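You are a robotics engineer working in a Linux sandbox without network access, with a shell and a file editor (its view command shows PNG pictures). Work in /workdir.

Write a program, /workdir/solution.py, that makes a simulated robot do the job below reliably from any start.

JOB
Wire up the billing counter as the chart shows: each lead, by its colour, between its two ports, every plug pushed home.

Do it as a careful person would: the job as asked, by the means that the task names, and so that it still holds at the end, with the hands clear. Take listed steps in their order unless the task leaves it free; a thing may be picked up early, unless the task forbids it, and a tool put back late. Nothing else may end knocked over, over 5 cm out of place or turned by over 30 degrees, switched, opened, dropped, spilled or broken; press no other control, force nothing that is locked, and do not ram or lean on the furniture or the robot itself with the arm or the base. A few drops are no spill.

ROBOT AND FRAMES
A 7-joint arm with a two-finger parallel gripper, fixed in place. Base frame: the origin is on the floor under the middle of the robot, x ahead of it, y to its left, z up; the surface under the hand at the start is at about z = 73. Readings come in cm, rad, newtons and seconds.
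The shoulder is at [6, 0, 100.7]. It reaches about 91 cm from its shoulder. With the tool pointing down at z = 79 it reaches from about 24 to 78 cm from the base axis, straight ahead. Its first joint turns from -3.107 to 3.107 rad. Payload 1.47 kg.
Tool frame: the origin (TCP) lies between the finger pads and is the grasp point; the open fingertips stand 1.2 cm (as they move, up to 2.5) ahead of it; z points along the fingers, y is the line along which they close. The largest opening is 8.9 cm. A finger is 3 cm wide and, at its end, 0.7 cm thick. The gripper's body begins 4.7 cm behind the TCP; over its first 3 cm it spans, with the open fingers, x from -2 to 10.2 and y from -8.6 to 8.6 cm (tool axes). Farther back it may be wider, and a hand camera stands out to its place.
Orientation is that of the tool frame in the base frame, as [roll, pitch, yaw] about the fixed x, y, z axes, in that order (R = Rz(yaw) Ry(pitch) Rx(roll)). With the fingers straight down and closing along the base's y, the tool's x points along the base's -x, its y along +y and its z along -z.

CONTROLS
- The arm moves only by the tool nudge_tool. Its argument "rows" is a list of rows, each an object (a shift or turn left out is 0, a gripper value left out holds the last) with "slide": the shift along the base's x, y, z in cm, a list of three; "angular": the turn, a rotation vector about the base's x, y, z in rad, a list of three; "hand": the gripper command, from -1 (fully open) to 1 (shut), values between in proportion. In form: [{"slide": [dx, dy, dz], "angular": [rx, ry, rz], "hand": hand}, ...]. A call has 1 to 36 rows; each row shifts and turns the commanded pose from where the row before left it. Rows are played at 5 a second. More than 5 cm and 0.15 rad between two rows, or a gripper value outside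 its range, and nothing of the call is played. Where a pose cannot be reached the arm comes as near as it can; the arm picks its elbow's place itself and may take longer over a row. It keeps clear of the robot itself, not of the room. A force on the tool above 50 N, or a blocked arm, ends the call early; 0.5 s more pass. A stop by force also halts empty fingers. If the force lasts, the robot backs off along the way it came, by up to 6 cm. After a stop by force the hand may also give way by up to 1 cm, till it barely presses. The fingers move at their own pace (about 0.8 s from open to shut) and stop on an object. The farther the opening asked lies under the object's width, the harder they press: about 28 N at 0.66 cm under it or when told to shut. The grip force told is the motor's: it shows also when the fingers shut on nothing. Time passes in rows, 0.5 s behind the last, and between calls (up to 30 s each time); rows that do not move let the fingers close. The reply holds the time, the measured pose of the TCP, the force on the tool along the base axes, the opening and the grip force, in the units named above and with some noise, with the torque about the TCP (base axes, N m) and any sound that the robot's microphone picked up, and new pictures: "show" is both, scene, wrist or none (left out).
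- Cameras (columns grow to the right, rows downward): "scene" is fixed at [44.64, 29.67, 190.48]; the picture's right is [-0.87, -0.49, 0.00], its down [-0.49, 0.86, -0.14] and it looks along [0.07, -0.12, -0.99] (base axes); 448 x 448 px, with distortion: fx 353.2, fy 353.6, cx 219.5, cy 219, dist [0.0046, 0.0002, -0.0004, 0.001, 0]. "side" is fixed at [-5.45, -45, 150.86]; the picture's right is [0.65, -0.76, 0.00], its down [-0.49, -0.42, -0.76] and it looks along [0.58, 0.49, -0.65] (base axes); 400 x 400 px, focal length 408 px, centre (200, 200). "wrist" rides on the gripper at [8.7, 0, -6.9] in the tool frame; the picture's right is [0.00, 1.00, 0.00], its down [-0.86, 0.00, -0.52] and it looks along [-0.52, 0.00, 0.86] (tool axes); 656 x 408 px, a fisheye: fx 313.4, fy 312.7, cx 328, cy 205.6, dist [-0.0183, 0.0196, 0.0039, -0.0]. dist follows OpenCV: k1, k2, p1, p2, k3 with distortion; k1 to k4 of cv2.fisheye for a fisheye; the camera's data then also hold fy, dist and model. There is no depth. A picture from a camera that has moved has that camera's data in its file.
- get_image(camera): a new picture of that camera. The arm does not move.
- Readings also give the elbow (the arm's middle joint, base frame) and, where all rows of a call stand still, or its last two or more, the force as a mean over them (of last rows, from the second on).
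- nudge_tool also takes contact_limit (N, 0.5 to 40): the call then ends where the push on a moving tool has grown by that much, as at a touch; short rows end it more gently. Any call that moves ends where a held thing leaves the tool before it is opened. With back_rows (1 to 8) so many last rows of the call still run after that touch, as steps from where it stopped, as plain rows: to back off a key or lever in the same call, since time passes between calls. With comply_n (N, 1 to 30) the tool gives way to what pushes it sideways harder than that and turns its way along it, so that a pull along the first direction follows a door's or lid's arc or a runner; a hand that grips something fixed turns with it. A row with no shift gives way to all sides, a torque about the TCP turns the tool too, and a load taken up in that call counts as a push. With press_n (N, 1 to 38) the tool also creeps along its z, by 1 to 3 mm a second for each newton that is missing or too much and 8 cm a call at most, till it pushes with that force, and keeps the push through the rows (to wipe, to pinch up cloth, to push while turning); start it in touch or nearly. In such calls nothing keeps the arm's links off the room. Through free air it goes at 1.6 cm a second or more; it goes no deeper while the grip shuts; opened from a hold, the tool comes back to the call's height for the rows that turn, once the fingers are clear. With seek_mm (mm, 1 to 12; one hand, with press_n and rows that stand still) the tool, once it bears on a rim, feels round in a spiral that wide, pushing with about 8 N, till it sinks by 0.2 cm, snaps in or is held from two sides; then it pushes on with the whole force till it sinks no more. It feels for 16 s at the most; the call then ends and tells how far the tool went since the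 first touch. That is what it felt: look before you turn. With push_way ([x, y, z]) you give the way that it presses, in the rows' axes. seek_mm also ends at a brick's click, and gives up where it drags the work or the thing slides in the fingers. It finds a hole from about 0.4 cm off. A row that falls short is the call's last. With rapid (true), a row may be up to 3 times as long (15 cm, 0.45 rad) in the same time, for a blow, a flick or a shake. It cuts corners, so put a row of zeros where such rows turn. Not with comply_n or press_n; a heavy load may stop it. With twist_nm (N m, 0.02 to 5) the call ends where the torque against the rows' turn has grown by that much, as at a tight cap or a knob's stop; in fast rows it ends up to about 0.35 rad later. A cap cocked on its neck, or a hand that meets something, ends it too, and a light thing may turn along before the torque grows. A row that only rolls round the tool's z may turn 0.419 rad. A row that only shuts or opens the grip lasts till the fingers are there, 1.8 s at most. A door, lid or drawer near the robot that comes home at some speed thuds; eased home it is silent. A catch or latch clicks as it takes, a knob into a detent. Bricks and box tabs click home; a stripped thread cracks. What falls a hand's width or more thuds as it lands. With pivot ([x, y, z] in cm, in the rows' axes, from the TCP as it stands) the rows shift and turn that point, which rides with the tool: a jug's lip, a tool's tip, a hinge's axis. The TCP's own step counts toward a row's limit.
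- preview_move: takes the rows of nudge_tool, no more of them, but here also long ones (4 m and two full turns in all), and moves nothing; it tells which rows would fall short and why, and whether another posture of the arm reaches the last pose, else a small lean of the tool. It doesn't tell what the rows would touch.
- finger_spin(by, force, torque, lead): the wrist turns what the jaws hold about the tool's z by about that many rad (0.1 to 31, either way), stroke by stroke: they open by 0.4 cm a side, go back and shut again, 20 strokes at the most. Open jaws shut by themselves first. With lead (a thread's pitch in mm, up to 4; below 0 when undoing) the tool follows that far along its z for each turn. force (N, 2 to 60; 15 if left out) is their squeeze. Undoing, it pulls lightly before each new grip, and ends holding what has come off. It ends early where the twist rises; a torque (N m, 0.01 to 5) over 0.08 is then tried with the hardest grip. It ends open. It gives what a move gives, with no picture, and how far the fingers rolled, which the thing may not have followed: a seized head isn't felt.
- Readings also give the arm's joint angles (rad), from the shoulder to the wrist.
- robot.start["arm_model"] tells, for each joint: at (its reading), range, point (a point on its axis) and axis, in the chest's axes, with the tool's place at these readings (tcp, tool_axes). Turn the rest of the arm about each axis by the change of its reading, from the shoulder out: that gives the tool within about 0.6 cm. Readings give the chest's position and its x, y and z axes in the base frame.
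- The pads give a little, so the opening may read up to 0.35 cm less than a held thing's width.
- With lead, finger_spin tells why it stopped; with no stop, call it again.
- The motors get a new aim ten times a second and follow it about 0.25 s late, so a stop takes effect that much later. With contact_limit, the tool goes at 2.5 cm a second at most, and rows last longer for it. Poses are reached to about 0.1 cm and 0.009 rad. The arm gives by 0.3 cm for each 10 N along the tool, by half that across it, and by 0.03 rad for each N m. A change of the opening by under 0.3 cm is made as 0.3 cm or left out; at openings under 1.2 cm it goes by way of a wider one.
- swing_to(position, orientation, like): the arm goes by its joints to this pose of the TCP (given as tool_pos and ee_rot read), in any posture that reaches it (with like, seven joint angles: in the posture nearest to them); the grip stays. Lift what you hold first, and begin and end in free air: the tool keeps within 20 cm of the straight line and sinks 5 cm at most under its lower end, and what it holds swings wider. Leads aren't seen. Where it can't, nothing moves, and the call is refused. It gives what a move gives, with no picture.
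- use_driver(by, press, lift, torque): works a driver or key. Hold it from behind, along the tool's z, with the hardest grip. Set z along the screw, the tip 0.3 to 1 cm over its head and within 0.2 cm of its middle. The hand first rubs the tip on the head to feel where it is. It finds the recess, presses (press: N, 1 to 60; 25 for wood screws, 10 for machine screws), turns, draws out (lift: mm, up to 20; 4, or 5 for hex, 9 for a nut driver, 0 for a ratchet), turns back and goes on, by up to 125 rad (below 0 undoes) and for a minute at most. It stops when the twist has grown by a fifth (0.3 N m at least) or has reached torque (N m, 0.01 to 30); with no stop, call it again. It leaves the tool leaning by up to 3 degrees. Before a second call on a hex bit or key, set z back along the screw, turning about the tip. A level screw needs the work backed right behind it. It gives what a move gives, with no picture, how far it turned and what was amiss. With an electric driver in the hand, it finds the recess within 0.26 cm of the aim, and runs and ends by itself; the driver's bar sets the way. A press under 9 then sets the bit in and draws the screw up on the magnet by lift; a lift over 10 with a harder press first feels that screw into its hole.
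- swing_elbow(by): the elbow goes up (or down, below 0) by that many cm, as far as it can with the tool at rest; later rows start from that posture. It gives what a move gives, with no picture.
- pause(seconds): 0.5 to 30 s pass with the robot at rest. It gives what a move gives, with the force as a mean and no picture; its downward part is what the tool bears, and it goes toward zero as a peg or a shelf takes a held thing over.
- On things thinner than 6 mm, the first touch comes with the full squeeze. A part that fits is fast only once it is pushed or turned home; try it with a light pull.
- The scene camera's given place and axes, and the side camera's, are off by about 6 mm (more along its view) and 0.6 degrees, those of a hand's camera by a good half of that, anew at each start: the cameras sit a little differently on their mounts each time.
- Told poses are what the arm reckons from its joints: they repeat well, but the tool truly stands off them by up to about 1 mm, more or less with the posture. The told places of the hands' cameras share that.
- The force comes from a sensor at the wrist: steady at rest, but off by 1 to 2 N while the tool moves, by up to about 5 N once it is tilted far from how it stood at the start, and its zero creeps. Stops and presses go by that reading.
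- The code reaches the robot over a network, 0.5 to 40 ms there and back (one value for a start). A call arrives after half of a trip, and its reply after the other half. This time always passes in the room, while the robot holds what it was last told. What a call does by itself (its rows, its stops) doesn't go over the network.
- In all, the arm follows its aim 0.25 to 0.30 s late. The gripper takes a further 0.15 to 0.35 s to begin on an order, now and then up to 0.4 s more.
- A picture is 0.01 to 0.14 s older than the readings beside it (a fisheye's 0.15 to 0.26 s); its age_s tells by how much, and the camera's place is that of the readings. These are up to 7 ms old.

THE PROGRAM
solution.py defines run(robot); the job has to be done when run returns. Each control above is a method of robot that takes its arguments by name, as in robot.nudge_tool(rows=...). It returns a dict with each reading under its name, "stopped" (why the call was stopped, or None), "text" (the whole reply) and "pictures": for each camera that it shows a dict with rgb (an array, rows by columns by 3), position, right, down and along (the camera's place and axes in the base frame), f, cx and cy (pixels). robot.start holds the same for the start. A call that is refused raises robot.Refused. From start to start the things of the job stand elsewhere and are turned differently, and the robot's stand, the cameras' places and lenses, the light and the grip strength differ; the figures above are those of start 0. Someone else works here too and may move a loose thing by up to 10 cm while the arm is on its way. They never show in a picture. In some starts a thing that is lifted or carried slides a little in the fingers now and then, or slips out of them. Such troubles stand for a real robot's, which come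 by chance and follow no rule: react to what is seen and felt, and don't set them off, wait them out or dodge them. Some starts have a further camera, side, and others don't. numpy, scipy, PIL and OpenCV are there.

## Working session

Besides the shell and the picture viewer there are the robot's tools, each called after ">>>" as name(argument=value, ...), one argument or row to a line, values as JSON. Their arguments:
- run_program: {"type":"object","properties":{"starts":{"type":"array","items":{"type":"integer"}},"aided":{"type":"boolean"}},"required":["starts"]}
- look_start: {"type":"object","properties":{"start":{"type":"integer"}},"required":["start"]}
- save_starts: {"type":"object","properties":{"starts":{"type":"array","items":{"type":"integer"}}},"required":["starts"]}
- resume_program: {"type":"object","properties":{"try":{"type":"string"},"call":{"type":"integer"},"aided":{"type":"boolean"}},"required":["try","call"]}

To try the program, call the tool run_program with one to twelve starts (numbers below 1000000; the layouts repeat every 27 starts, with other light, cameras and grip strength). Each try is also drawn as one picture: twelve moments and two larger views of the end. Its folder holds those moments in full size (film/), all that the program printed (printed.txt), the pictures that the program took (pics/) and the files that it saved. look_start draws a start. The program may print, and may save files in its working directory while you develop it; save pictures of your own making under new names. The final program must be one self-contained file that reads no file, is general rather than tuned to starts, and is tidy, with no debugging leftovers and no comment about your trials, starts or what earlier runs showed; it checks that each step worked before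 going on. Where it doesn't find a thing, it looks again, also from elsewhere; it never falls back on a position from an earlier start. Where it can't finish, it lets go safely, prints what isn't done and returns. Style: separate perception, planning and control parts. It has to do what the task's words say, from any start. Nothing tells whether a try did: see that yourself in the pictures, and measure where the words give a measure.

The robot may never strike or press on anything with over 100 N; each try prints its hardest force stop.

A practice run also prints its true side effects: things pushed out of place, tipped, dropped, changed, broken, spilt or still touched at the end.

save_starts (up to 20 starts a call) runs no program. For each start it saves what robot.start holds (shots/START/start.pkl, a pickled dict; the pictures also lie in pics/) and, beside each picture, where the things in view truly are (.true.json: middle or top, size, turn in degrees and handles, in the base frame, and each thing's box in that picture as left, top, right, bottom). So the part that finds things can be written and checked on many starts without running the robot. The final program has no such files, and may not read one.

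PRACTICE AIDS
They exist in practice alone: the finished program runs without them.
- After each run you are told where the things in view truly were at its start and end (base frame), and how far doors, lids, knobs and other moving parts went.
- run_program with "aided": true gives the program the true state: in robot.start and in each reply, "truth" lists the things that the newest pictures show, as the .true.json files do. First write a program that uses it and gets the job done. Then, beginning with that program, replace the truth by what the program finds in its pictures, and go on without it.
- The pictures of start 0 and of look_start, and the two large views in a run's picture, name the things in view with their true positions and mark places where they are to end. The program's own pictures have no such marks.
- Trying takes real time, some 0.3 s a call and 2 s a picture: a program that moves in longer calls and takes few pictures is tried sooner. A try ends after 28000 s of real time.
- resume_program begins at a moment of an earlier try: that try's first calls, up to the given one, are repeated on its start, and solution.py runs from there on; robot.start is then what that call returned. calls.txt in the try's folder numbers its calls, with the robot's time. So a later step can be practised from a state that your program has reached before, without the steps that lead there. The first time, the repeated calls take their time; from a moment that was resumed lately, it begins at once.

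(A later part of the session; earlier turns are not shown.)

```bash
cd /workdir; cat src/4_control.py
```

```text
# =============================================================================
# Control: moving, looking, gripping and pushing
# =============================================================================

MAX_ROWS = 36
SETTLING_ROWS = [{}] * 3


def hand_value(gap):
    return float(np.clip(1 - 2 * gap / FULL_GAP, -1, 1))


def tool_pose_of(reply):
    return Pose(np.array(reply["tool_pos"], float), Rotation.from_euler("xyz", reply["ee_rot"]).as_matrix())


def rows_for(start, path):
    steps = (before.gap_to(after) for before, after in zip([start] + path, path))
    return [{"slide": shift.tolist(), "angular": rotation.tolist()} for shift, rotation in steps]


class Arm:
    """The robot's controls together with its latest readings."""

    def __init__(self, robot):
        self.robot, self.reply = robot, robot.start
        self.model = Kinematics(robot.start)
        self.mount, self.idle_force = np.zeros(6), np.zeros(3)

    @property
    def pose(self):
        return tool_pose_of(self.reply)

    @property
    def gap(self):
        return self.reply["finger_gap"]

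    @property
    def force(self):
        return np.array(self.reply["force"], float)

    @property
    def pull(self):
        """The force on the hand, less what the sensor read at the latest viewpoint."""
        return self.force - self.idle_force

    @property
    def holding(self):
        return self.reply["grasp_force"] > 5 and self.gap > 0.12

    @property
    def joints(self):
        return np.array(self.reply["joint angles"], float)

    @property
    def side(self):
        return 1 if self.joints[6] < 0 else -1

    @property
    def snapped(self):
        return any(line.startswith("heard:") and "snap" in line for line in self.reply["text"].splitlines())

    def view(self):
        """The hand camera's picture that came with the latest reply."""
        return View.of(self.reply["pictures"]["wrist"], self.pose, self.gap).mounted(self.mount)

    def call(self, control, **arguments):
        try:
            self.reply = control(**arguments)
        except self.robot.Refused as refusal:
            raise Trouble(f"the robot refused a move ({refusal})") from refusal

    def play(self, rows, **options):
        self.call(self.robot.nudge_tool, rows=rows, **options)
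        dbg("   play", len(rows), options, self.state())  # DBG

    def state(self):  # DBG
        return f"t{self.reply['time_s']} p{self.pose.position} q{self.joints} F{self.force} g{self.gap} {(self.reply['stopped'] or '')[:70]} {self.reply['text'].split('chest axes')[1].split(chr(10))[1:] or ''}"  # DBG

    def go(self, *poses, step=4.5, gap=None, limit=None, look=False):
        """Move through poses.  False if something is in the way; Trouble if they are out of reach."""
        for way in (poses, poses[-1:]):
            rows = rows_for(self.pose, along(self.pose, way, step)) + SETTLING_ROWS * look
            if gap is not None:
                rows[0]["hand"] = hand_value(gap)
            for first in range(0, len(rows), MAX_ROWS):
                options = {"contact_limit": limit} if limit else {}
                if look and first + MAX_ROWS >= len(rows):
                    options["show"] = "wrist"
                self.play(rows[first:first + MAX_ROWS], **options)
                if self.reply["stopped"]:
                    return False
            shift, rotation = self.pose.gap_to(poses[-1])
            if np.linalg.norm(shift) < 0.5 and np.linalg.norm(rotation) < 0.05:
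                return True
            if np.linalg.norm(shift) > 3.0:
                break
        raise Trouble("a pose was out of the arm's reach")

    def look(self, *poses, gap=None, limit=None):
        """The hand camera's view, at rest, from the last of the poses."""
        if not self.go(*poses or [self.pose], gap=gap, limit=limit, look=True):
            raise Trouble("the hand met something on its way to a viewpoint")
        self.idle_force = self.force
        return self.view()

    def swing_to(self, pose, like):
        self.call(self.robot.swing_to, position=pose.position.tolist(), like=like.tolist(),
                  orientation=Rotation.from_matrix(pose.axes).as_euler("xyz").tolist())
        dbg("   swing", self.state())  # DBG
        if self.reply["stopped"]:
            raise Trouble("the arm was stopped while it swung round")

    def swing(self, pose, side):
        """Go to a pose in free air by the joints, and end in the plain posture of a side."""
        pose = self.model.for_side(pose, side)
        like = self.model.posture(pose, side)
        if like is None:
            raise Trouble("a pose was out of the arm's reach")
        try:
            self.swing_to(pose, like)
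        except Trouble:
            dbg("NOTE upright")  # DBG
            for joints in self.model.upright_way(self.joints):
                self.swing_to(self.model.forward(joints)[0], joints)
            self.swing_to(pose, like)

    def settle(self, pose):
        """Work off what is left between the tool and a pose nearby."""
        for _ in range(3):
            shift, rotation = self.pose.gap_to(pose)
            if np.abs(shift).max() < 0.06 and np.linalg.norm(rotation) < 0.012:
                return
            self.play([{"slide": (0.6 * shift).tolist(), "angular": (0.6 * rotation).tolist()}, {}])

    def set_gap(self, gap):
        self.play([{"hand": hand_value(gap)}])

    def press(self, way, force, axes, tip):
        """Push a held tip along a way, giving way sideways but keeping the tool's axes.  True if it snaps."""
        rotation = self.pose.gap_to(Pose(self.pose.position, axes))[1]
        self.play([{"slide": (0.01 * way).tolist(), "angular": (rotation / 8).tolist()}] * 8, press_n=force,
                  push_way=way.tolist(), comply_n=2, pivot=(self.pose.axes @ tip).tolist())
        return self.snapped

    def seek(self, way, width):
        """Feel round for an opening with a light push.  True if the held tip has sunk into one."""
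        self.play([{}] * 8, press_n=14, push_way=way.tolist(), seek_mm=width)
        return "it sank" in (self.reply["stopped"] or "")
```

```bash
cd /workdir; cat src/5_job.py
```

```text
# =============================================================================
# The job
# =============================================================================

PUSHES = (20.0, 26.0, 32.0, 38.0)
ARM_GIVE = 0.21
CORD_PULL = 5.0
MAX_TRIES = 9
MAX_ROUNDS = 4


class Job:
    """Surveys the counter, then takes each plug to its port and checks it."""

    def __init__(self, robot):
        self.robot, self.arm = robot, Arm(robot)
        self.row = self.planner = None
        self.leads = []

    # --- getting about ---------------------------------------------------------

    def lateral_of(self, point):
        return self.row.to_row(point)[1]

    def give_way(self):
        """Follow a cord that pulls at the hand until it is slack."""
        for _ in range(4):
            pull = self.arm.pull * [1, 1, 0]
            goal = self.arm.pose.shifted(2.0 * ahead(heading_of(pull)))
            if np.linalg.norm(pull) < 1.2 or self.planner.clearance(goal, self.arm.gap) < 1.5:
                return
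            self.arm.go(goal, step=1.0, limit=CORD_PULL)

    def lift_clear(self):
        """Lift the empty hand out of the cords, giving way to any that hold it."""
        for _ in range(8):
            lift = self.row.table_z + TRAVEL_HEIGHT - self.arm.pose.position[2]
            if lift < 1.0 or self.arm.go(self.planner.within_reach(self.arm.pose.shifted(UP * lift)), limit=CORD_PULL):
                return
            dbg("NOTE hooked", self.arm.pull.round())  # DBG
            self.give_way()
        raise Trouble("a cord holds the hand")

    def rise(self):
        """Leave the counter and the devices for the nearest hub."""
        self.lift_clear()
        here = self.arm.pose
        hub = hub_pose(self.row, self.arm.model.shoulder, self.lateral_of(here.position))
        upright = Pose(hub.position, tool_axes(heading_of(here.axes[:, 1]) - math.pi / 2, 0.0))
        if np.linalg.norm(hub.position - here.position) > 0.5:
            self.arm.go(self.arm.model.for_side(upright, self.arm.side))

    def to_hub(self, lateral, side):
        self.rise()
        self.arm.swing(hub_pose(self.row, self.arm.model.shoulder, lateral), side)

    # --- the survey --------------------------------------------------------------

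    def locate_row(self):
        """Find the row of devices, if need be by turning to look elsewhere."""
        views = [self.arm.view(), View.of(self.robot.start["pictures"]["scene"])]
        shoulder = self.arm.model.shoulder
        for bearing in (0.4, -0.4, 1.0, -1.0, None):
            found = find_row(views, shoulder)
            if found:
                return found[0]
            if bearing is not None:
                self.arm.swing(Pose(shoulder + 32 * ahead(bearing) + 10 * UP, tool_axes(bearing, 0.0)), self.arm.side)
                views.append(self.arm.look())
        raise Trouble("the row of devices was not found")

    def walk_along(self, side, first, beyond):
        """Close views of the fronts, from near the arm's middle to past the last label on one side."""
        centre = self.lateral_of(self.arm.model.shoulder)
        self.to_hub(centre + 18 * side, side)
        views, outermost = [], first + 14
        for number in range(12):
            distance = first + 7 * number
            poses = (survey_pose(self.row, centre + side * distance, each, side) for each in (number, 3))
            pose = next(filter(self.arm.model.reaches, poses), None)
            if pose is None or distance > outermost + beyond:
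                break
            views.append(self.arm.look(pose, gap=FULL_GAP))
            labels = [side * (self.lateral_of(anchor) - centre) for _, anchor in find_labels(views[-1], self.row)]
            outermost = max([outermost] + labels)
        return views

    def look_at_chart(self, middle):
        for offset in (0, 8, -8, 16, -16):
            pose = chart_pose(self.row, middle + offset)
            self.to_hub(middle + offset, self.arm.side)
            chart = read_chart(self.arm.look(self.arm.model.for_side(pose, self.arm.side)), self.row)
            if chart:
                return chart
        raise Trouble("the chart could not be read")

    def survey(self):
        """Find the ports and give each its colour from the chart."""
        self.row, views = self.locate_row(), []
        self.planner = Planner(self.arm.model, self.row, [])
        for first, beyond in ((3.5, 9.0), (0.0, 16.0), (5.5, 23.0)):
            self.arm.mount = np.zeros(6)
            for side in (self.arm.side, -self.arm.side):
                views += self.walk_along(side, first, beyond)
            try:
                self.row, ports, self.arm.mount = survey_ports(views, self.row)
            except Trouble:
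                continue
            laterals = [self.lateral_of(port.centre) for port in ports]
            self.leads = match_chart(self.row, ports, self.look_at_chart((min(laterals) + max(laterals)) / 2))
            dbg("survey", round(self.row.heading, 3), round(self.row.distance, 2), self.arm.mount, len(views), len(ports), [s.kind.name[:3] for s in self.leads])  # DBG
            if self.leads:
                self.planner = Planner(self.arm.model, self.row, self.leads)
                return
        raise Trouble("the ports that were found do not match the chart")

    # --- finding and taking a plug -------------------------------------------------

    def loose_plugs(self, colours, lead):
        return find_plugs(colours, self.row, lead.colour, lead.kind, self.planner.seated_plugs())[:len(lead.empty)]

    def overview(self, lateral):
        """Look down on the counter and note where the loose plugs lie."""
        self.to_hub(lateral, 1 if lateral > self.lateral_of(self.arm.model.shoulder) else -1)
        colours = Colours(self.arm.look(gap=FULL_GAP))
        found = {lead: self.loose_plugs(colours, lead) for lead in self.leads if lead.empty}
        for lead, plugs in found.items():
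            lead.remember(plugs)
        return colours, found

    def search(self, lead):
        """Find a lead's loose plugs, and return the view from above that shows them."""
        start = np.mean([self.lateral_of(plug.pose.position) for plug in lead.loose]
                        or [socket.lateral for socket in lead.sockets]) + 3.0 * (lead.tries % 3 - 1)
        best = [], None
        for number, offset in enumerate((0, 7, -12, 18, -24, 30, -36)):
            colours, found = self.overview(start + offset)
            best = max(best, (found[lead], colours), key=lambda option: len(option[0]))
            if len(best[0]) == len(lead.empty) or (best[0] and number >= 2):
                lead.loose = best[0]
                return best[1]
        raise Trouble(f"no loose {lead.colour} plug was found")

    def plan_grasp(self, lead, plug, socket, views):
        cord = max((trace_cord(colours, plug, self.row.table_z) for colours in reversed(views)), key=len)
        clutter = find_clutter(views, plug, cord, self.row.table_z)
        grasp = self.planner.choose_grasp(lead, plug, socket, cord, clutter)
        dbg("  plug", self.row.to_row(plug.pose.position)[:2], round(wrap(plug.heading - self.row.heading), 2), round(plug.fit, 2), "cord", len(cord), "->", round(socket.lateral), grasp and f"{'direct' if grasp.direct else 'ASIDE'} cost {grasp.cost:.1f} at {plug.pose.local(grasp.spot.position)[0]:.1f} w{grasp.width} o{grasp.opening:.1f} side {grasp.side} tilt {math.acos(-grasp.tool.axes[2, 2]):.2f}", "k", keep("plug", views[-1].view, plug, grasp, clutter))  # DBG
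        return grasp

    def choose_move(self, lead, overview):
        """Which plug of a lead to take to which socket, and with what grasp."""
        options = [(grasp.cost + pairing_cost(lead, plug, socket, self.row), plug, socket, grasp)
                   for plug, socket in itertools.product(lead.loose, lead.empty)
                   for grasp in [self.plan_grasp(lead, plug, socket, [overview])] if grasp]
        if not options:
            raise Trouble(f"no {lead.colour} plug can be reached")
        return min(options, key=lambda option: option[0])[1:]

    def hover(self, grasp):
        """Go over the place of a grasp, and look."""
        goal = grasp.tool.shifted(UP * HOVER)
        if grasp.side != self.arm.side:
            self.to_hub(self.lateral_of(goal.position), grasp.side)
        shift, rotation = self.arm.pose.gap_to(goal)
        if np.linalg.norm(shift) > 4.0 or np.linalg.norm(rotation) > 0.5:
            self.lift_clear()
            self.arm.go(*self.planner.way_over(self.arm.pose, goal, grasp.side), gap=max(grasp.opening, 3.5))
        return Colours(self.arm.look(goal, limit=CORD_PULL))

    def approach(self, lead, plug, socket, grasp, overview):
        """Go over a plug, and correct its pose and the grasp by what close views show."""
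        views = [overview]
        for _ in range(3):
            views.append(self.hover(grasp))
            seen = fit_lying(views[-1], plug, self.row.table_z)
            if seen.fit < 0.55 or np.linalg.norm(seen.pose.position - plug.pose.position) > 1.5:
                if len(views) > 2 and not grasp.direct:
                    return plug, grasp
                lead.grasps.append(grasp)
                raise Trouble(f"the {plug.colour} plug was not where it had been seen")
            plug, planned, grasp = seen, grasp, self.plan_grasp(lead, seen, socket, views)
            if grasp is None:
                raise Trouble(f"the {plug.colour} plug can't be reached")
            shift, rotation = planned.tool.gap_to(grasp.tool)
            if grasp.side == self.arm.side and np.linalg.norm(shift) < 2.5 and np.linalg.norm(rotation) < 0.4:
                return plug, grasp
        self.hover(grasp)
        return plug, grasp

    def grip(self, grasp):
        """Lower the fingers round a plug or its cord and shut them."""
        self.arm.go(grasp.tool.shifted(UP * 3.0), gap=grasp.opening, limit=10)
        self.arm.go(grasp.tool, step=0.6, limit=6)
        short = self.arm.pose.position[2] - grasp.tool.position[2]
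        if short > 0.45:
            raise Trouble("the fingers came down on something")
        self.arm.settle(grasp.tool.shifted(UP * (short + 0.08 if self.arm.reply["stopped"] else 0.0)))
        self.arm.set_gap(0.0)
        if abs(self.arm.gap - grasp.width) > (0.14 if grasp.direct else 0.7) or self.arm.gap < 0.12:
            raise Trouble("the fingers did not close on the plug as planned")

    def carry(self, tools):
        """Take what the fingers hold through some poses of the tool, without tearing at a cord."""
        width = self.arm.gap
        for tool in [*map(self.planner.within_reach, tools[:-1]), tools[-1]]:
            for _ in range(3):
                arrived = self.arm.go(tool, step=2.0, limit=CORD_PULL + 1)
                if self.arm.gap < width - 0.25:
                    raise Trouble("the plug slipped out of the fingers")
                if arrived or np.linalg.norm(self.arm.pull) > 3.0:
                    break
            if not arrived:
                dbg("NOTE pull", self.arm.pull.round())  # DBG
                raise Trouble("the lead caught on something")

    def lay_aside(self, lead, plug, socket, grasp, overview):
        """Draw a plug that can't be used as it lies out to a better place."""
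        tool = self.planner.free_spot(lead, plug, socket, grasp, overview)
        dbg("  aside to", self.row.to_row(tool.then(grasp.tool.inverse()).then(plug.pose).position), round(heading_of(tool.axes[:, 1]) - heading_of(grasp.tool.axes[:, 1]), 2))  # DBG
        self.grip(grasp)
        self.carry(self.planner.shifting_way(grasp, tool))
        keep("aside", self.arm.look())  # DBG
        self.arm.go(tool.shifted(UP * 0.2), step=0.8, limit=5)
        self.arm.set_gap(grasp.opening)

    # --- plugging in -------------------------------------------------------------------

    def line_up(self, socket):
        """Look at the held plug and its port.  Corrects how the plug is held, and returns the port's offset."""
        nose, held = socket.home.kind.nose, socket.held
        view = self.arm.look(socket.plug_pose(nose + STANDOFF).then(held.inverse()), limit=10)
        plug = fit_held(Colours(view), replace(socket.home, pose=self.arm.pose.then(held)))
        change = self.arm.pose.then(held).inverse().then(plug.pose)
        drop, pitch = change.place([BODY_LENGTH / 2 + nose, 0, 0])[2], math.asin(change.axes[2, 0])
        anchor, fit = locate_patch(view, self.row, socket.port.anchor, socket.port.patch, 0.5)
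        dbg("  held", change.position[1:], f"drop {drop:.2f} pitch {pitch:.2f} fit {plug.fit:.2f} port", ((anchor - socket.port.anchor) @ self.row.axes)[1:], round(fit, 2), "k", keep("held", view, plug))  # DBG
        if plug.fit < 0.4 or abs(drop) > 1.1 or abs(pitch) > 0.4:
            raise Trouble("the plug sits badly between the fingers")
        if abs(drop) < 0.25 and abs(pitch) < 0.15:
            change = Pose(change.position * [0, 1, 0], np.eye(3))
        socket.held = held.then(change)
        return anchor - socket.port.anchor if fit > 0.5 else np.zeros(3)

    def depth_in(self, socket):
        """How far the held plug's nose has gone into its port while it is pressed."""
        out = -socket.home.pose.local(self.arm.pose.place(socket.held.position))
        dbg("  out", out, self.arm.force, "seek" if "sank" in str(self.arm.reply["stopped"]) else "", "SNAP" * self.arm.snapped)  # DBG
        return socket.home.kind.nose - out[0] - ARM_GIVE

    def push_in(self, socket, seek, doubtful):
        """From just before the port, find its mouth and push harder and harder.  True if the plug snaps home."""
        forward = ahead(self.row.heading)
        press = partial(self.arm.press, forward, axes=socket.home.pose.then(socket.held.inverse()).axes,
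                        tip=socket.held.place([BODY_LENGTH / 2 + socket.home.kind.nose, 0, 0]))
        home, depth = press(10.0), self.depth_in(socket)
        if depth < -0.2 and not doubtful:
            socket.held = socket.held.shifted(-depth * socket.held.axes[:, 0])
        elif not home:
            sank = (doubtful or depth < 0.06) and self.arm.seek(forward, seek)
            home = self.arm.snapped or ((self.depth_in(socket) > 0.06 or sank) and any(map(press, PUSHES)))
        self.depth_in(socket)  # DBG
        press(1.0)
        return home

    def draw_out(self, socket):
        self.arm.go(self.arm.pose.shifted(-(socket.home.kind.nose + 0.8) * ahead(self.row.heading)), step=0.4)

    def insert(self, socket):
        """Bring the held plug's nose into its port and push it home."""
        for number, seek in enumerate((4, 5, 8)):
            offset = self.line_up(socket)
            if not self.planner.can_push(socket, socket.held):
                break
            entry = socket.plug_pose(socket.home.kind.nose + 0.3).shifted(offset).then(socket.held.inverse())
            if self.arm.go(entry, step=0.5, limit=8):
                self.arm.settle(entry)
            if self.push_in(socket, seek, doubtful=number > 0):
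                return
            self.draw_out(socket)
        raise Trouble(f"a {socket.home.colour} plug did not go into its port")

    def inspect(self, socket):
        """Look at a port from above: how far out its plug seems to stand, or None if none is in it."""
        self.lift_clear()
        for offset in (0.0, 4.0, -4.0):
            tool = self.planner.within_reach(inspection_pose(self.row, socket.lateral + offset))
            out, fit = fit_seated(Colours(self.arm.look(self.arm.model.for_side(tool, self.arm.side))), socket.home)
            dbg("  seated", round(out, 2), round(fit, 2), socket.home.colour, round(socket.seen_out, 2), "k", keep("seated", self.arm.view(), socket.home))  # DBG
            if fit > 0.55 and out < socket.home.kind.nose + 0.2:
                return out
        return None

    def revisit(self, socket):
        side = 1 if socket.lateral > self.lateral_of(self.arm.model.shoulder) else -1
        if side != self.arm.side or abs(socket.lateral - self.lateral_of(self.arm.pose.position)) > 25:
            self.to_hub(socket.lateral, side)
        return self.inspect(socket)

    def plug_in(self, socket):
        """Push the held plug home, let go of it, and see that it stays."""
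        self.insert(socket)
        self.arm.set_gap(socket.home.kind.width + 1.0)
        self.arm.go(self.arm.pose.shifted(-2.5 * self.arm.pose.axes[:, 2]), step=1.0, limit=CORD_PULL)
        out = self.inspect(socket)
        if out is None:
            raise Trouble(f"a {socket.home.colour} plug did not stay in its port")
        socket.seated, socket.seen_out = True, out

    def connect(self, lead):
        """One try: take a loose plug and either plug it in or lay it ready for the next try."""
        for socket in lead.empty:
            if socket.held and (out := self.revisit(socket)) is not None:
                self.plug_in_again(socket, out)
                return
            socket.held = None
        overview = self.search(lead)
        plug, socket, grasp = self.choose_move(lead, overview)
        plug, grasp = self.approach(lead, plug, socket, grasp, overview)
        lead.grasps.append(grasp)
        if not grasp.direct:
            self.lay_aside(lead, plug, socket, grasp, overview)
            return
        self.grip(grasp)
        held = centred(self.arm.pose.inverse().then(plug.pose))
        self.carry([pose.then(held.inverse()) for pose in self.planner.carrying_way(plug.pose, socket)])
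        socket.held = held
        self.plug_in(socket)
        lead.note_home(plug)

    def plug_in_again(self, socket, out):
        """Take hold of a plug that is only part of the way in its port, and plug it in anew."""
        dbg("NOTE again")  # DBG
        tool, width = socket.plug_pose(out).then(socket.held.inverse()), socket.home.kind.width
        grasp = Grasp(tool, tool, width + 1.0, width, False, 0.0, self.planner.strain([tool])[1])
        self.hover(grasp)
        self.grip(grasp)
        socket.seated = False
        self.draw_out(socket)
        self.plug_in(socket)

    def check(self, socket):
        """See whether a plug is still home, and mend it if it stands out."""
        out = self.revisit(socket)
        if out is None:
            socket.seated = False
        elif out > max(socket.seen_out, 0.0) + 0.3:
            self.plug_in_again(socket, out - socket.seen_out)
        else:
            socket.checked = True

    # --- the whole job -------------------------------------------------------------------

    def let_go(self):
        """Put down whatever the fingers hold, and open them."""
        try:
            if self.arm.holding:
                self.give_way()
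                into, left, height = self.row.to_row(self.arm.pose.position)
                if height > 4.5:
                    self.arm.go(Pose(self.row.to_base([min(into, -9.5), left, height]), self.arm.pose.axes), limit=CORD_PULL)
                    self.arm.go(self.arm.pose.shifted(-UP * (height - 3.1)), step=1.0, limit=CORD_PULL)
        except Trouble as trouble:
            print(f"While putting a plug down, {trouble}.")
        if self.arm.reply["grasp_force"] > 5:
            self.arm.set_gap(self.arm.gap + 1.2)

    def attempt(self, step, *arguments):
        """Do a step; if it goes wrong, say so and let go."""
        try:
            step(*arguments)
        except Trouble as trouble:
            dbg("TROUBLE", trouble)  # DBG
            print(f"Setback: {trouble}.")
            self.let_go()

    def wire(self):
        """Plug in all leads, and go over the plugs until one round finds them all home."""
        sockets = sorted(self.planner.sockets, key=lambda socket: -socket.lateral)
        for lateral in np.linspace(sockets[0].lateral, sockets[-1].lateral, 5)[1:-1][::self.arm.side]:
            self.attempt(self.overview, lateral)
        for _ in range(MAX_ROUNDS):
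            while (lead := next_lead(self.leads, self.row)) and lead.tries < MAX_TRIES:
                lead.tries += 1
                dbg("socket", lead.colour, len(lead.empty), "try", lead.tries, self.arm.reply["time_s"])  # DBG
                self.attempt(self.connect, lead)
            dbg("socket check")  # DBG
            for socket in sockets[::self.arm.side]:
                socket.checked = False
                if socket.seated:
                    self.attempt(self.check, socket)
            if all(socket.checked or lead.tries >= MAX_TRIES for lead in self.leads for socket in lead.sockets):
                return


def run(robot):
    job = Job(robot)
    try:
        job.survey()
    except Trouble as trouble:
        print(f"No lead is plugged in: {trouble}.")
        return
    job.wire()
    job.attempt(job.rise)
    missing = [f"{len(lead.empty)} {lead.colour}" for lead in job.leads if lead.empty]
    print("Plugs that are not home: " + ", ".join(missing) if missing else "All plugs are home.")
```

```bash
cd /workdir; sed -n 1,300p src/2_perception.py
```

```text
# =============================================================================
# Perception: colours, the row of devices, its ports, the chart and the plugs
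# =============================================================================

HUES = {"red": 359, "orange": 25, "yellow": 48, "green": 143, "blue": 222, "purple": 263}


def grey(view):
    return view.rgb.astype(np.float32).mean(2)


def blur(image, sigma):
    return cv2.GaussianBlur(image, (0, 0), sigma)


def open_pixels(view, margin=4):
    """1 where the picture shows the room, 0 on the fingers and outside the lens."""
    height, width = view.rgb.shape[:2]
    mask = np.zeros((height, width), np.uint8)
    mask[1:-1, 1:-1] = 1
    if view.fisheye:
        columns, rows = np.meshgrid(np.arange(width), np.arange(height))
        mask[np.hypot(columns - view.centre[0], rows - view.centre[1]) > 1.04 * view.focal[0]] = 0
    if view.tool:
        for low, high in finger_boxes(view.gap):
            pixels = view.project(view.tool.place(box_points(low, high, 1.0)))
            cv2.fillConvexPoly(mask, cv2.convexHull(np.round(pixels).astype(np.int32)), 0)
    return cv2.erode(mask, np.ones((2 * margin + 1,) * 2, np.uint8)).astype(np.float32)


def balanced(view):
    """The picture divided by its white, which is taken from its grey parts."""
    image = view.rgb.astype(np.float32)
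    pixels = blur(image, 1.5)[::4, ::4].reshape(-1, 3)
    top = pixels.max(1)
    plain = pixels[(top - pixels.min(1) < 0.25 * top) & (top > 30) & (top < 245)]
    bright = plain[plain.sum(1) >= np.median(plain.sum(1))]
    return image / np.median(bright, axis=0)


class Colours:
    """Which lead colour each pixel of a view shows, and how strongly."""

    def __init__(self, view):
        self.view = view
        self.image = balanced(view)
        hue, saturation, value = cv2.split(cv2.cvtColor(blur(self.image, 1.0), cv2.COLOR_RGB2HSV))
        apart = np.abs((hue[..., None] - np.float32(list(HUES.values())) + 180) % 360 - 180)
        vivid = (saturation > 0.28) & (saturation * value > 0.08) & (apart.min(2) < 24)
        self.index = np.where(vivid, apart.argmin(2), -1)
        self.chroma = np.ptp(blur(self.image, 0.6), axis=2)
        self.open = open_pixels(view)

    def mask(self, colour):
        return np.float32(self.index == list(HUES).index(colour))

    def others(self, colour):
        return np.float32(self.index >= 0) - self.mask(colour)

    def cover(self, colour):
        """How much of each pixel the colour covers, from 0 to 1."""
        chroma = self.chroma * cv2.dilate(self.mask(colour), np.ones((3, 3))) * (1 - self.others(colour))
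        full = np.maximum(blur(cv2.dilate(blur(chroma, 0.7), np.ones((5, 5))), 0.7), 0.1)
        return np.clip(2 * chroma / full - 0.5, 0, 1)


# --- the row of devices ------------------------------------------------------

def find_row(views, shoulder):
    """The line where the light counter meets the dark devices, and the middle of it."""
    step, reach = 0.5, 100.0
    corner = np.array([shoulder[0] - reach, shoulder[1] - reach, NOMINAL_TABLE_Z])
    grid = plane_grid(corner, ahead(0), leftward(0), (2 * reach, 2 * reach), step)
    edges = []
    for view in views:
        light = view.sample(blur(balanced(view).max(2), 0.7), grid)
        known = cv2.erode(view.sample(open_pixels(view), grid), np.ones((5, 5))) > 0.99
        level = blur(np.log(light + 0.05), 1.0)
        down, right = np.gradient(level)
        rows, columns = np.nonzero(known & (np.hypot(down, right) > 0.06))
        fall = -np.column_stack([right[rows, columns], down[rows, columns]])
        fall /= np.linalg.norm(fall, axis=1, keepdims=True)

        def beside(distance):
            where = [rows + fall[:, 1] * distance / step, columns + fall[:, 0] * distance / step]
            return ndimage.map_coordinates(light, where, order=1)

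        counter = np.min([beside(-d) for d in (1.5, 3.0)], axis=0)
        device = np.max([beside(d) for d in (1.5, 2.5, 3.5)], axis=0)
        keep = (counter > 0.55) & (device < 0.62 * counter)
        edges.append(np.column_stack([grid[rows, columns, :2], fall])[keep])
    edges = np.vstack(edges)
    best = None
    for heading in np.radians(np.arange(-120, 120, 1.0)):
        forward = ahead(heading)[:2]
        points = edges[edges[:, 2:] @ forward > 0.95, :2]
        depth = (points - shoulder[:2]) @ forward
        votes = np.convolve(np.histogram(depth, np.arange(38, 78, 0.5))[0], np.ones(4), "same")
        if best is None or votes.max() > best[0]:
            best = votes.max(), heading, points[np.abs(depth - 38 - 0.5 * votes.argmax()) < 1.5]
    votes, heading, points = best
    if votes < 100:
        return None
    middle = np.median(points @ leftward(heading)[:2])
    return Row(heading, float(np.median(points @ ahead(heading)[:2]))), float(middle)


# --- labels and ports ----------------------------------------------------------

FACE_STEP = 0.04
LABEL_RISE = 2.1
PATCH_HALF = (2.0, 2.0)


@dataclass(frozen=True, eq=False)
class Port:
    """A port's centre, the look of it and its label, and how well each kind's outline fits it."""
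    centre: np.ndarray
    patch: np.ndarray
    outlines: np.ndarray

    @property
    def anchor(self):
        return self.centre + UP * LABEL_RISE / 2


def face_grid(row, middle, half):
    """Points of an upright window on the devices' fronts, as seen from before them."""
    left = leftward(row.heading)
    return plane_grid(middle + half[0] * left + half[1] * UP, -left, -UP, 2 * np.array(half), FACE_STEP)


def face_detail(view, grid, margin=3):
    """The fine detail that a view shows in a window, and where the window is visible."""
    image, seen = view.sample(grey(view), grid), view.sample(open_pixels(view, margin), grid) > 0.99
    weight = seen.astype(np.float32)
    fine, coarse = (blur(image * weight, sigma) / (blur(weight, sigma) + 1e-6) for sigma in (1.2, 7.0))
    return (fine - coarse) / (coarse + 10) * weight, weight


def face_window(width, height):
    return round(width / FACE_STEP), round(height / FACE_STEP)


def find_labels(view, row):
    """Places near the camera where a word stands over a port: (clearness, point midway between them)."""
    grid = face_grid(row, row.to_base([0, row.to_row(view.position)[1], 9.5]), (18.0, 6.5))
    detail, seen = face_detail(view, grid)
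    down, right = np.gradient(cv2.blur(detail, face_window(0.04, 0.28)))
    strokes = np.minimum(*(cv2.blur(np.maximum(sign * right, 0), face_window(0.84, 0.76)) for sign in (1, -1)))
    word = cv2.blur(cv2.erode(strokes, np.ones(face_window(0.76, 0.04)[::-1])), face_window(1.48, 0.2))
    busy = cv2.blur(np.abs(right) + np.abs(down), face_window(2.2, 0.28))
    clearness = word / (np.roll(busy, -round(1.15 / FACE_STEP), 0) + 0.002)
    peaks = word >= cv2.dilate(word, np.ones(face_window(4.5, 5.0)[::-1]))
    whole = cv2.erode(seen, np.ones(face_window(2.0, 2.2)[::-1]), borderValue=0) > 0
    found = peaks & whole & (clearness > 0.55)
    return [(float(clear), anchor) for clear, anchor in zip(clearness[found], grid[found] - UP * LABEL_RISE / 2)
            if find_opening(face_detail(view, face_grid(row, anchor, PATCH_HALF))[0])[1].max() > 0.016]


def locate_patch(view, row, anchor, patch, reach):
    """Where on the face a view shows a patch that is expected at anchor, and how well it fits."""
    detail, seen = face_detail(view, face_grid(row, anchor, np.add(PATCH_HALF, reach)))

    def sums(image, template):
        return cv2.matchTemplate(image, template, cv2.TM_CCORR)

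    energy = sums(seen, patch ** 2)
    match = sums(detail, patch) / np.sqrt(np.maximum(energy * sums(detail ** 2, np.ones_like(patch)), 1e-6))
    match[energy < 0.25 * np.sum(patch ** 2)] = 0
    down, right = np.unravel_index(match.argmax(), match.shape)
    if not (0 < down < match.shape[0] - 1 and 0 < right < match.shape[1] - 1):
        return anchor, 0.0
    shift = (peak_at(match[down], right), peak_at(match[:, right], down))
    right_by, down_by = np.array(shift) * FACE_STEP - reach
    return anchor - right_by * leftward(row.heading) - down_by * UP, float(match.max())


def peak_at(values, index):
    """The place of a maximum between its neighbours."""
    before, top, after = values[index - 1:index + 2]
    return index + 0.5 * (before - after) / min(before - 2 * top + after, -1e-9)


def frontal(view, row, point):
    """How finely a view resolves the face at a point."""
    sight = point - view.position
    return max(sight @ ahead(row.heading), 0) ** 2 / (sight @ sight) ** 2


def fuse_patch(views, row, anchor):
    grid = face_grid(row, anchor, PATCH_HALF)
    weights = np.array([frontal(view, row, anchor) for view in views]) ** 2
    total = count = 1e-9
    for view, weight in zip(views, weights / weights.max()):
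        if weight > 0.05:
            detail, seen = face_detail(view, grid)
            total, count = total + weight * detail, count + weight * seen
    return np.float32(total / count)


def track(views, row, source, anchor, reach):
    """The pixels at which the views see the patch that one of them shows at anchor."""
    patch = face_detail(views[source], face_grid(row, anchor, PATCH_HALF))[0]
    pixels = {source: views[source].project(anchor)}
    for index, view in enumerate(views):
        if index != source and frontal(view, row, anchor) > 0.2 * frontal(views[source], row, anchor):
            point, fit = locate_patch(view, row, anchor, patch, reach)
            if fit > 0.72:
                pixels[index] = view.project(point)
    return pixels


def adjust(views, tracks, points, mount):
    """The points and the camera's mounting error that best explain the tracks."""
    seen = [[index for index, pixels in enumerate(tracks) if number in pixels] for number in range(len(views))]

    def misfit(values):
        places = values[6:].reshape(-1, 3)
        errors = [(view.mounted(values[:6]).project(places[some]) - [tracks[index][number] for index in some]).ravel()
                  for number, (view, some) in enumerate(zip(views, seen)) if some]
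        return np.concatenate(errors + [values[:3] / 0.4, values[3:6] / 0.01, 0.01 * (places - points).ravel()])

    values = least_squares(misfit, np.concatenate([mount, np.ravel(points)]), loss="soft_l1", f_scale=0.7,
                           x_scale="jac", max_nfev=30).x
    return values[6:].reshape(-1, 3), values[:6]


def fit_front(points, row):
    """The upright plane that holds most of the points, and which points those are."""
    best = np.zeros(len(points), bool)
    for first, second in itertools.combinations(points, 2):
        normal = leftward(heading_of(second - first))
        if abs(normal @ ahead(row.heading)) > 0.99:
            best = max(best, np.abs((points - first) @ normal) < 0.35, key=np.sum)
    if best.sum() < 4:
        raise Trouble("the fronts of the devices were not found")
    local = row.to_row(points[best])
    heading = row.heading - math.atan(np.polyfit(local[:, 1], local[:, 0], 1)[0])
    return replace(row, heading=heading, distance=float(np.mean(points[best] @ ahead(heading)))), best


def outline_sides(kind):
    """Filters for the four sides of a port's outline, each with the axis across it."""
    half = np.array(kind.opening) / 2 / FACE_STEP
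    x, y = np.meshgrid(np.arange(-26, 27), np.arange(-26, 27))
    for axis, across, lengthwise in ((0, x, y), (1, y, x)):
        for sign in (1, -1):
            if kind.round:
                side = np.exp(-(np.hypot(x, y) - half[0]) ** 2 / 8) * (sign * across > np.abs(lengthwise))
            else:
                side = np.exp(-(sign * across - half[axis]) ** 2 / 8) * (np.abs(lengthwise) < half[1 - axis])
            yield axis, np.float32(side / side.sum())


def find_opening(patch):
    """The middle of the port in a patch, as (right, down), and how clearly each kind's outline shows."""
    slopes = [np.abs(slope) for slope in np.gradient(patch)[::-1]]
    scores = np.array([np.prod([cv2.filter2D(slopes[axis], -1, side).clip(0) for axis, side in outline_sides(kind)], 0)
                       for kind in KINDS]) ** 0.25
    right, down = np.round((np.array(PATCH_HALF) + [0, LABEL_RISE / 2]) / FACE_STEP).astype(int)
    window = scores[:, down - 12:down + 13, right - 22:right + 23]
    best, y, x = np.add(np.unravel_index(window.argmax(), window.shape), [0, down - 12, right - 22])
    middle = np.array([peak_at(scores[best, y], x), peak_at(scores[best, :, x], y)]) * FACE_STEP - PATCH_HALF
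    return middle, scores[:, y, x]


def survey_ports(raw_views, row):
    """From views along the row: its plane, its ports, and the mounting error of the hand's camera."""
    mount = np.zeros(6)
    seeds = [(clearness * frontal(view, row, anchor), index, anchor) for index, view in enumerate(raw_views)
             for clearness, anchor in find_labels(view, row)]
    chosen = []
    for _, source, anchor in sorted(seeds, key=lambda seed: -seed[0]):
        if all(np.linalg.norm(anchor - other) > 2.8 for _, other in chosen):
            chosen.append((source, anchor))
    sources, points = np.array([source for source, _ in chosen]), np.array([anchor for _, anchor in chosen])
    for reach in (1.6, 0.6):
        views = [view.mounted(mount) for view in raw_views]
        tracks = [track(views, row, source, anchor, reach) for source, anchor in zip(sources, points)]
        kept = [index for index, pixels in enumerate(tracks) if len(pixels) >= 2]
        if len(kept) < 4:
            raise Trouble("too few port labels were seen")
        points, mount = adjust(raw_views, [tracks[index] for index in kept], points[kept], mount)
        row, on_front = fit_front(points, row)
        sources, points = sources[kept][on_front], points[on_front]
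    views, ports = [view.mounted(mount) for view in raw_views], []
    for anchor in row.to_base(row.to_row(points) * [0, 1, 1]):
        offset, outlines = find_opening(fuse_patch(views, row, anchor))
        centre = anchor - offset[0] * leftward(row.heading) - offset[1] * UP
        if outlines.max() > 0.02 and all(np.linalg.norm(centre - port.centre) > 3.3 for port in ports):
            ports.append(Port(centre, fuse_patch(views, row, centre + UP * LABEL_RISE / 2), outlines))
    return row, ports, mount


# --- the chart -------------------------------------------------------------------

CHART_STEP = 0.1
```

```bash
cd /workdir; sed -n 300,530p src/2_perception.py; cat dev/dbg.py dev/build.sh dev/tail_x.py dev/surv.py
```

```text
CHART_STEP = 0.1


def read_chart(view, row):
    """The colours of the chart's sockets, as (upper tier, lower tier) from left to right, or None."""
    corner = row.to_base([20.0, row.to_row(view.position)[1] + 36.0, 50.0])
    grid = plane_grid(corner, -leftward(row.heading), -UP, (72.0, 30.0), CHART_STEP)
    colours = Colours(view)
    paper = cv2.blur(view.sample(np.float32(colours.image.min(2) > 0.45), grid), (41, 41)) > 0.3
    sockets = []
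    for colour in HUES:
        strength = colours.chroma * colours.mask(colour) * colours.open
        bulk = cv2.blur(view.sample(strength, grid), (17, 11)) * paper
        least, ends = max(0.05, 0.6 * bulk.max()), []
        while len(ends) < 2 and bulk.max() > least:
            down, right = np.unravel_index(bulk.argmax(), bulk.shape)
            ends.append((right, down, colour))
            cv2.circle(bulk, (int(right), int(down)), 25, 0, -1)
        if len(ends) == 1:
            return None
        sockets += ends
    if not sockets:
        return None
    heights = np.array([down for _, down, _ in sockets]) * CHART_STEP
    upper, lower = heights < heights.min() + 1.2, heights > heights.max() - 1.2
    if np.any(upper == lower):
        return None
    return tuple([colour for _, _, colour in sorted(itertools.compress(sockets, tier))] for tier in (upper, lower))


# --- plugs -------------------------------------------------------------------------

EDGE_RADIUS = 0.16
CLUTTER_STEP = 0.22


@dataclass(frozen=True, eq=False)
class Plug:
    """A plug; its pose lies in the middle of its body, with x towards the nose."""
    colour: str
    kind: Kind
    pose: Pose
    fit: float = 1.0

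    @property
    def heading(self):
        return heading_of(self.pose.axes[:, 0])

    def corners(self, margin=0.0):
        half = np.array([BODY_LENGTH, self.kind.width, self.kind.height]) / 2 + margin
        return self.pose.place(half * np.array(list(itertools.product((-1, 1), repeat=3))))


def segment_distance(points, start, end):
    """How far 2-D points are from a segment, and how far along it they lie (0 to 1)."""
    run, offset = end - start, points - start
    part = np.clip(offset @ run / (run @ run + 1e-12), 0, 1)
    return np.hypot(offset[:, 0] - part * run[0], offset[:, 1] - part * run[1]), part


class Window:
    """The part of a view around a plug, flattened, to compare the plug's colour with its model."""

    def __init__(self, colours, plug, gripped=False):
        view, sight = colours.view, plug.pose.position - colours.view.position
        distance = np.linalg.norm(sight)
        side = np.cross(sight, view.axes[:, 1])
        axes = np.column_stack([side, np.cross(sight, side), sight])
        self.camera = Pose(view.position, axes / np.linalg.norm(axes, axis=0))
        self.step = max(1 / view.focal[0], 0.06 / distance)
        offsets = np.arange(-3.6 / distance, 3.6 / distance, self.step)
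        flat = np.stack(np.meshgrid(offsets, offsets), -1)
        rays = self.camera.place(np.dstack([flat, np.ones(flat.shape[:2])]))
        usable = 1 - cv2.dilate(colours.others(plug.colour), np.ones((3, 3)))
        keep = view.sample(usable if gripped else usable * colours.open, rays) > 0.9
        keep &= np.linalg.norm(flat, axis=2) < 3.6 / distance
        self.points = flat[keep].astype(np.float32)
        self.cover = view.sample(colours.cover(plug.colour), rays)[keep]
        self.body_pixels = 4.0 / (distance * self.step) ** 2

    def distance_to(self, plug):
        """How many pixels each point lies outside the outline of the plug's body, boot and first bit of cord."""
        tail = plug.pose.place([[-BODY_LENGTH / 2 - back, 0, 0] for back in (0.0, BOOT_LENGTH - 0.2, BOOT_LENGTH + 0.8)])
        local = self.camera.local(np.vstack([plug.corners(-EDGE_RADIUS), tail]))
        flat, depth = np.float32(local[:, :2] / local[:, 2:]), local[:, 2]
        hull = cv2.convexHull(flat[:8])[:, 0]
        edges = list(zip(hull, np.roll(hull, -1, 0)))
        inside = np.all([(self.points - a) @ np.float32([a[1] - b[1], b[0] - a[0]]) > 0 for a, b in edges], 0)
        body = np.min([segment_distance(self.points, a, b)[0] for a, b in edges], 0) * ~inside
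        boot, part = segment_distance(self.points, flat[8], flat[9])
        cord = segment_distance(self.points, flat[9], flat[10])[0]
        return np.minimum.reduce([body - EDGE_RADIUS / depth[:8].mean(), boot - (0.42 - 0.12 * part) / depth[8],
                                  cord - CORD_RADIUS / depth[9]]) / self.step

    def misfit(self, plug):
        return np.clip(0.5 - self.distance_to(plug) / 2, 0, 1) - self.cover

    def cost(self, plug):
        return float(np.sum(self.misfit(plug) ** 2)) / self.body_pixels

    def agreement(self, plug):
        """1 if the colour fills the plug's outline and nothing around it."""
        distance = self.distance_to(plug)
        near = distance < 0.25 * math.sqrt(self.body_pixels)
        model = np.clip(0.5 - distance / 2, 0, 1)
        return float(1 - np.abs(model - self.cover)[near].sum() / max(model.sum(), self.body_pixels))


def fit_plug(windows, plug, freedom):
    """The pose near a plug's that best matches the windows.

    freedom tells how far the plug may be expected to be shifted along, and turned about, its own axes.
    """
    freedom = np.array(freedom, float)
    free = freedom > 0

    def moved(values):
        change = np.zeros(6)
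        change[free] = values * freedom[free]
        return replace(plug, pose=plug.pose.then(Pose(change[:3], turn(change[3:]))))

    def misfit(values):
        return np.concatenate([window.misfit(moved(values - 1)) for window in windows] + [0.7 * (values - 1)])

    best = moved(least_squares(misfit, np.ones(free.sum()), diff_step=0.01, loss="soft_l1", f_scale=0.4,
                               max_nfev=15, ftol=1e-4, xtol=1e-3).x - 1)
    return replace(best, fit=float(np.mean([window.agreement(best) for window in windows])))


def lying(colour, kind, point, heading, table_z, on_side=False):
    height = table_z + (kind.width if on_side else kind.height) / 2
    return Plug(colour, kind, Pose(np.array([point[0], point[1], height]), level_axes(heading, 0, on_side * math.pi / 2)))


def outline_pixels(view, plug, margin):
    mask = np.zeros(view.rgb.shape[:2], np.float32)
    return cv2.fillConvexPoly(mask, cv2.convexHull(np.round(view.project(plug.corners(margin))).astype(np.int32)), 1)


def trace_cord(colours, plug, table_z, length=13.0):
    """Level poses along the cord that leaves a lying plug, with x towards the plug."""
    cover, step = colours.cover(plug.colour) + 0.3 * colours.others(plug.colour), 0.5
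    point, heading = plug.pose.place([-BODY_LENGTH / 2 - BOOT_LENGTH, 0, 0]), plug.heading
    poses = []
    while len(poses) * step < length:
        point[2] = max(point[2] - 0.04, table_z + CORD_RADIUS)
        headings = heading + np.linspace(-0.4, 0.4, 17)
        rays = point - np.array([ahead(each) for each in headings])[:, None] * np.linspace(0.3, 1.8, 9)[:, None]
        support = blur(colours.view.sample(cover, rays).mean(1), 1.5).ravel()
        if support.max() < 0.35:
            break
        heading = headings[support.argmax()]
        point = point - step * ahead(heading)
        poses.append(Pose(point.copy(), level_axes(heading)))
    return poses


def fit_lying(colours, guess, table_z):
    """The plug that lies near a guess, either way round."""
    window = Window(colours, guess)
    fits = [fit_plug([window], lying(guess.colour, guess.kind, guess.pose.position, guess.heading + flip, table_z),
                     (1, 1, 0, 0, 0, 0.5)) for flip in (0, math.pi)]
    return min(fits, key=lambda plug: window.cost(plug) - 0.05 * len(trace_cord(colours, plug, table_z, 3.0)))


def find_plugs(colours, row, colour, kind, seated):
    """The loose plugs of one colour that a view shows on the counter, best first."""
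    view, step = colours.view, 0.1
    corner = row.to_base([0.5, row.to_row(view.position)[1] + 45.0, 0.8])
    grid = plane_grid(corner, -leftward(row.heading), -ahead(row.heading), (90.0, 45.0), step)
    cover = colours.cover(colour) * colours.open
    uncovered = 1 - 0.7 * blur(view.sample(colours.others(colour), grid), 0.55 / step)
    for plug in seated:
        cover *= 1 - outline_pixels(view, plug, 0.3)
    plugs = []
    for _ in range(4):
        bulk = blur(view.sample(cover, grid), 0.55 / step) / uncovered
        if bulk.max() < 0.55:
            break
        point = grid[np.unravel_index(bulk.argmax(), bulk.shape)]
        guesses = [lying(colour, kind, point, heading, row.table_z) for heading in np.arange(16) * math.pi / 8]
        guess = min(guesses, key=Window(colours, guesses[0]).cost)
        plug = fit_lying(colours, guess, row.table_z)
        cover *= (1 - outline_pixels(view, plug, 0.3)) * (1 - outline_pixels(view, guess, -0.2))
        if plug.fit > 0.6 and all(np.linalg.norm(plug.pose.position - other.pose.position) > 1.3 for other in plugs):
            plugs.append(plug)
    return sorted(plugs, key=lambda plug: -plug.fit)


def find_clutter(views, plug, cord, table_z):
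    """Points over the counter near a plug that other plugs and cords take up.

    A point is taken if all the views that see it show the same colour there.  Where only one view
    sees it, its height can't be told, and what shows is taken to lie on the counter.
    """
    points = box_points([-16, -9, 0.2], [6, 9, 8.0], CLUTTER_STEP)
    points = Pose(np.array([*plug.pose.position[:2], table_z]), level_axes(plug.heading)).place(points)
    own, bits = list(HUES).index(plug.colour), np.full(len(points), 255, np.uint8)
    witnesses = np.zeros(len(points), int)
    for colours in views:
        view, image = colours.view, np.zeros(colours.index.shape, np.uint8)
        itself = outline_pixels(view, plug, 0.25)
        for spot in [plug.pose.shifted(-2.0 * plug.pose.axes[:, 0])] + cord:
            radius = 0.55 * view.focal[0] / np.linalg.norm(spot.position - view.position)
            cv2.circle(itself, np.round(view.project(spot.position)).astype(int).tolist(), round(radius), 1, -1)
        for index, colour in enumerate(HUES):
            image |= np.uint8(colours.mask(colour) * (1 - itself * (index == own))) << index
        columns, rows = np.clip(np.round(view.project(points)).astype(int), 0, np.array(image.shape[::-1]) - 1).T
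        seen = colours.open[rows, columns] > 0
        bits, witnesses = np.where(seen, bits & image[rows, columns], bits), witnesses + seen
        points, bits, witnesses = points[bits > 0], bits[bits > 0], witnesses[bits > 0]
    return points[(witnesses > 1) | ((witnesses == 1) & (points[:, 2] < table_z + 0.7))]


def bare_share(colours, points):
    """The part of some points on the counter that a view shows to be bare; those it can't see count half."""
    return float(colours.view.sample(np.where(colours.open > 0, colours.index < 0, 0.5).astype(np.float32), points[None]).mean())


def fit_held(colours, plug):
    """Where a plug sits between the fingers, in which it may have slid down or pitched."""
    return fit_plug([Window(colours, plug, gripped=True)], plug, (0, 0.1, 0.3, 0, 0.05, 0))


def fit_seated(colours, plug):
    """How far out of its port a plug seems to stand, and how well the view agrees that it is there."""
    found = fit_plug([Window(colours, plug)], plug, (0.5, 0.1, 0, 0, 0, 0.05))
    return -plug.pose.local(found.pose.position)[0], found.fit


np.set_printoptions(precision=2,suppress=True,linewidth=250)
def dbg(*a):
    with open('log.txt','a') as f: print(*a,file=f)
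import pickle
_kept=[0]
def _flat(o):
    if isinstance(o,(list,tuple)): return [_flat(x) for x in o]
    if hasattr(o,'__dataclass_fields__'): return {'_c':type(o).__name__,**{k:_flat(v) for k,v in vars(o).items() if k!='partner'}}
    return o
def _unflat(o):
    if isinstance(o,list): return [_unflat(x) for x in o]
    if isinstance(o,dict) and '_c' in o: return globals()[o['_c']](**{k:_unflat(v) for k,v in o.items() if k!='_c'})
    return o
def keep(name,*o):
    _kept[0]+=1; f=f'k{_kept[0]:03d}_{name}.pkl'; pickle.dump(_flat(o),open(f,'wb')); return _kept[0]
def kept(f): return _unflat(pickle.load(open(f,'rb')))
#!/bin/bash
# build.sh [final | tails...]
cd /workdir; cat src/[1-9]*.py dev/dbg.py > dev/sol.py
if [ "$1" = final ]; then cat src/[1-9]*.py | grep -v '# DBG$' > solution.py; python3 dev/chk.py solution.py; exit; fi
cp dev/sol.py solution.py
for f in "$@"; do cat $f >> solution.py; done
python3 dev/chk.py solution.py

def run(robot):
    class A(Arm):
        def __init__(s,r): s.robot,s.reply,s.mount=r,r.start,np.zeros(6)
    a=A(robot)
    def show(w): print(w,a.pose.position,a.force,a.reply['wrist_torque'],a.gap,(a.reply['stopped'] or '')[:50])
    a.play([{}]*3,show='both'); show('now')
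    try: robot.get_image(camera='side')
    except Exception as e: print(e)
    a.go(a.pose.shifted(UP*10),limit=5,step=1.0); show('up')
    a.play([{}]*3,show='both'); show('now')
    a.set_gap(8.9); show('open')
    a.play([{}]*3,show='both'); show('now')
    a.go(a.pose.shifted(UP*8),limit=5,step=1.0); show('up')
    a.play([{}]*3,show='both'); show('now')
import sys,glob,time,pickle; sys.path.insert(0,'/workdir/dev')
from sol import *; from base import loadpic,save,gam
np.set_printoptions(precision=3,suppress=True,linewidth=200)
def unflat(V): return [View(**dict(v,tool=Pose(**v['tool']))) for v in V]
def ld(d):
    v,e,r=pickle.load(open(d+'/survey.pkl','rb')); return unflat(v),unflat(e),Row(**r)
def ldc(d):
    e,r,m,p=pickle.load(open(d+'/chart.pkl','rb')); return unflat(e),Row(**r),m,p
LOW=np.array([0,-10,-20,-52.75,-61.05,-67.05,-79.05]); UPP=-30.13-4.2*np.arange(5)
```

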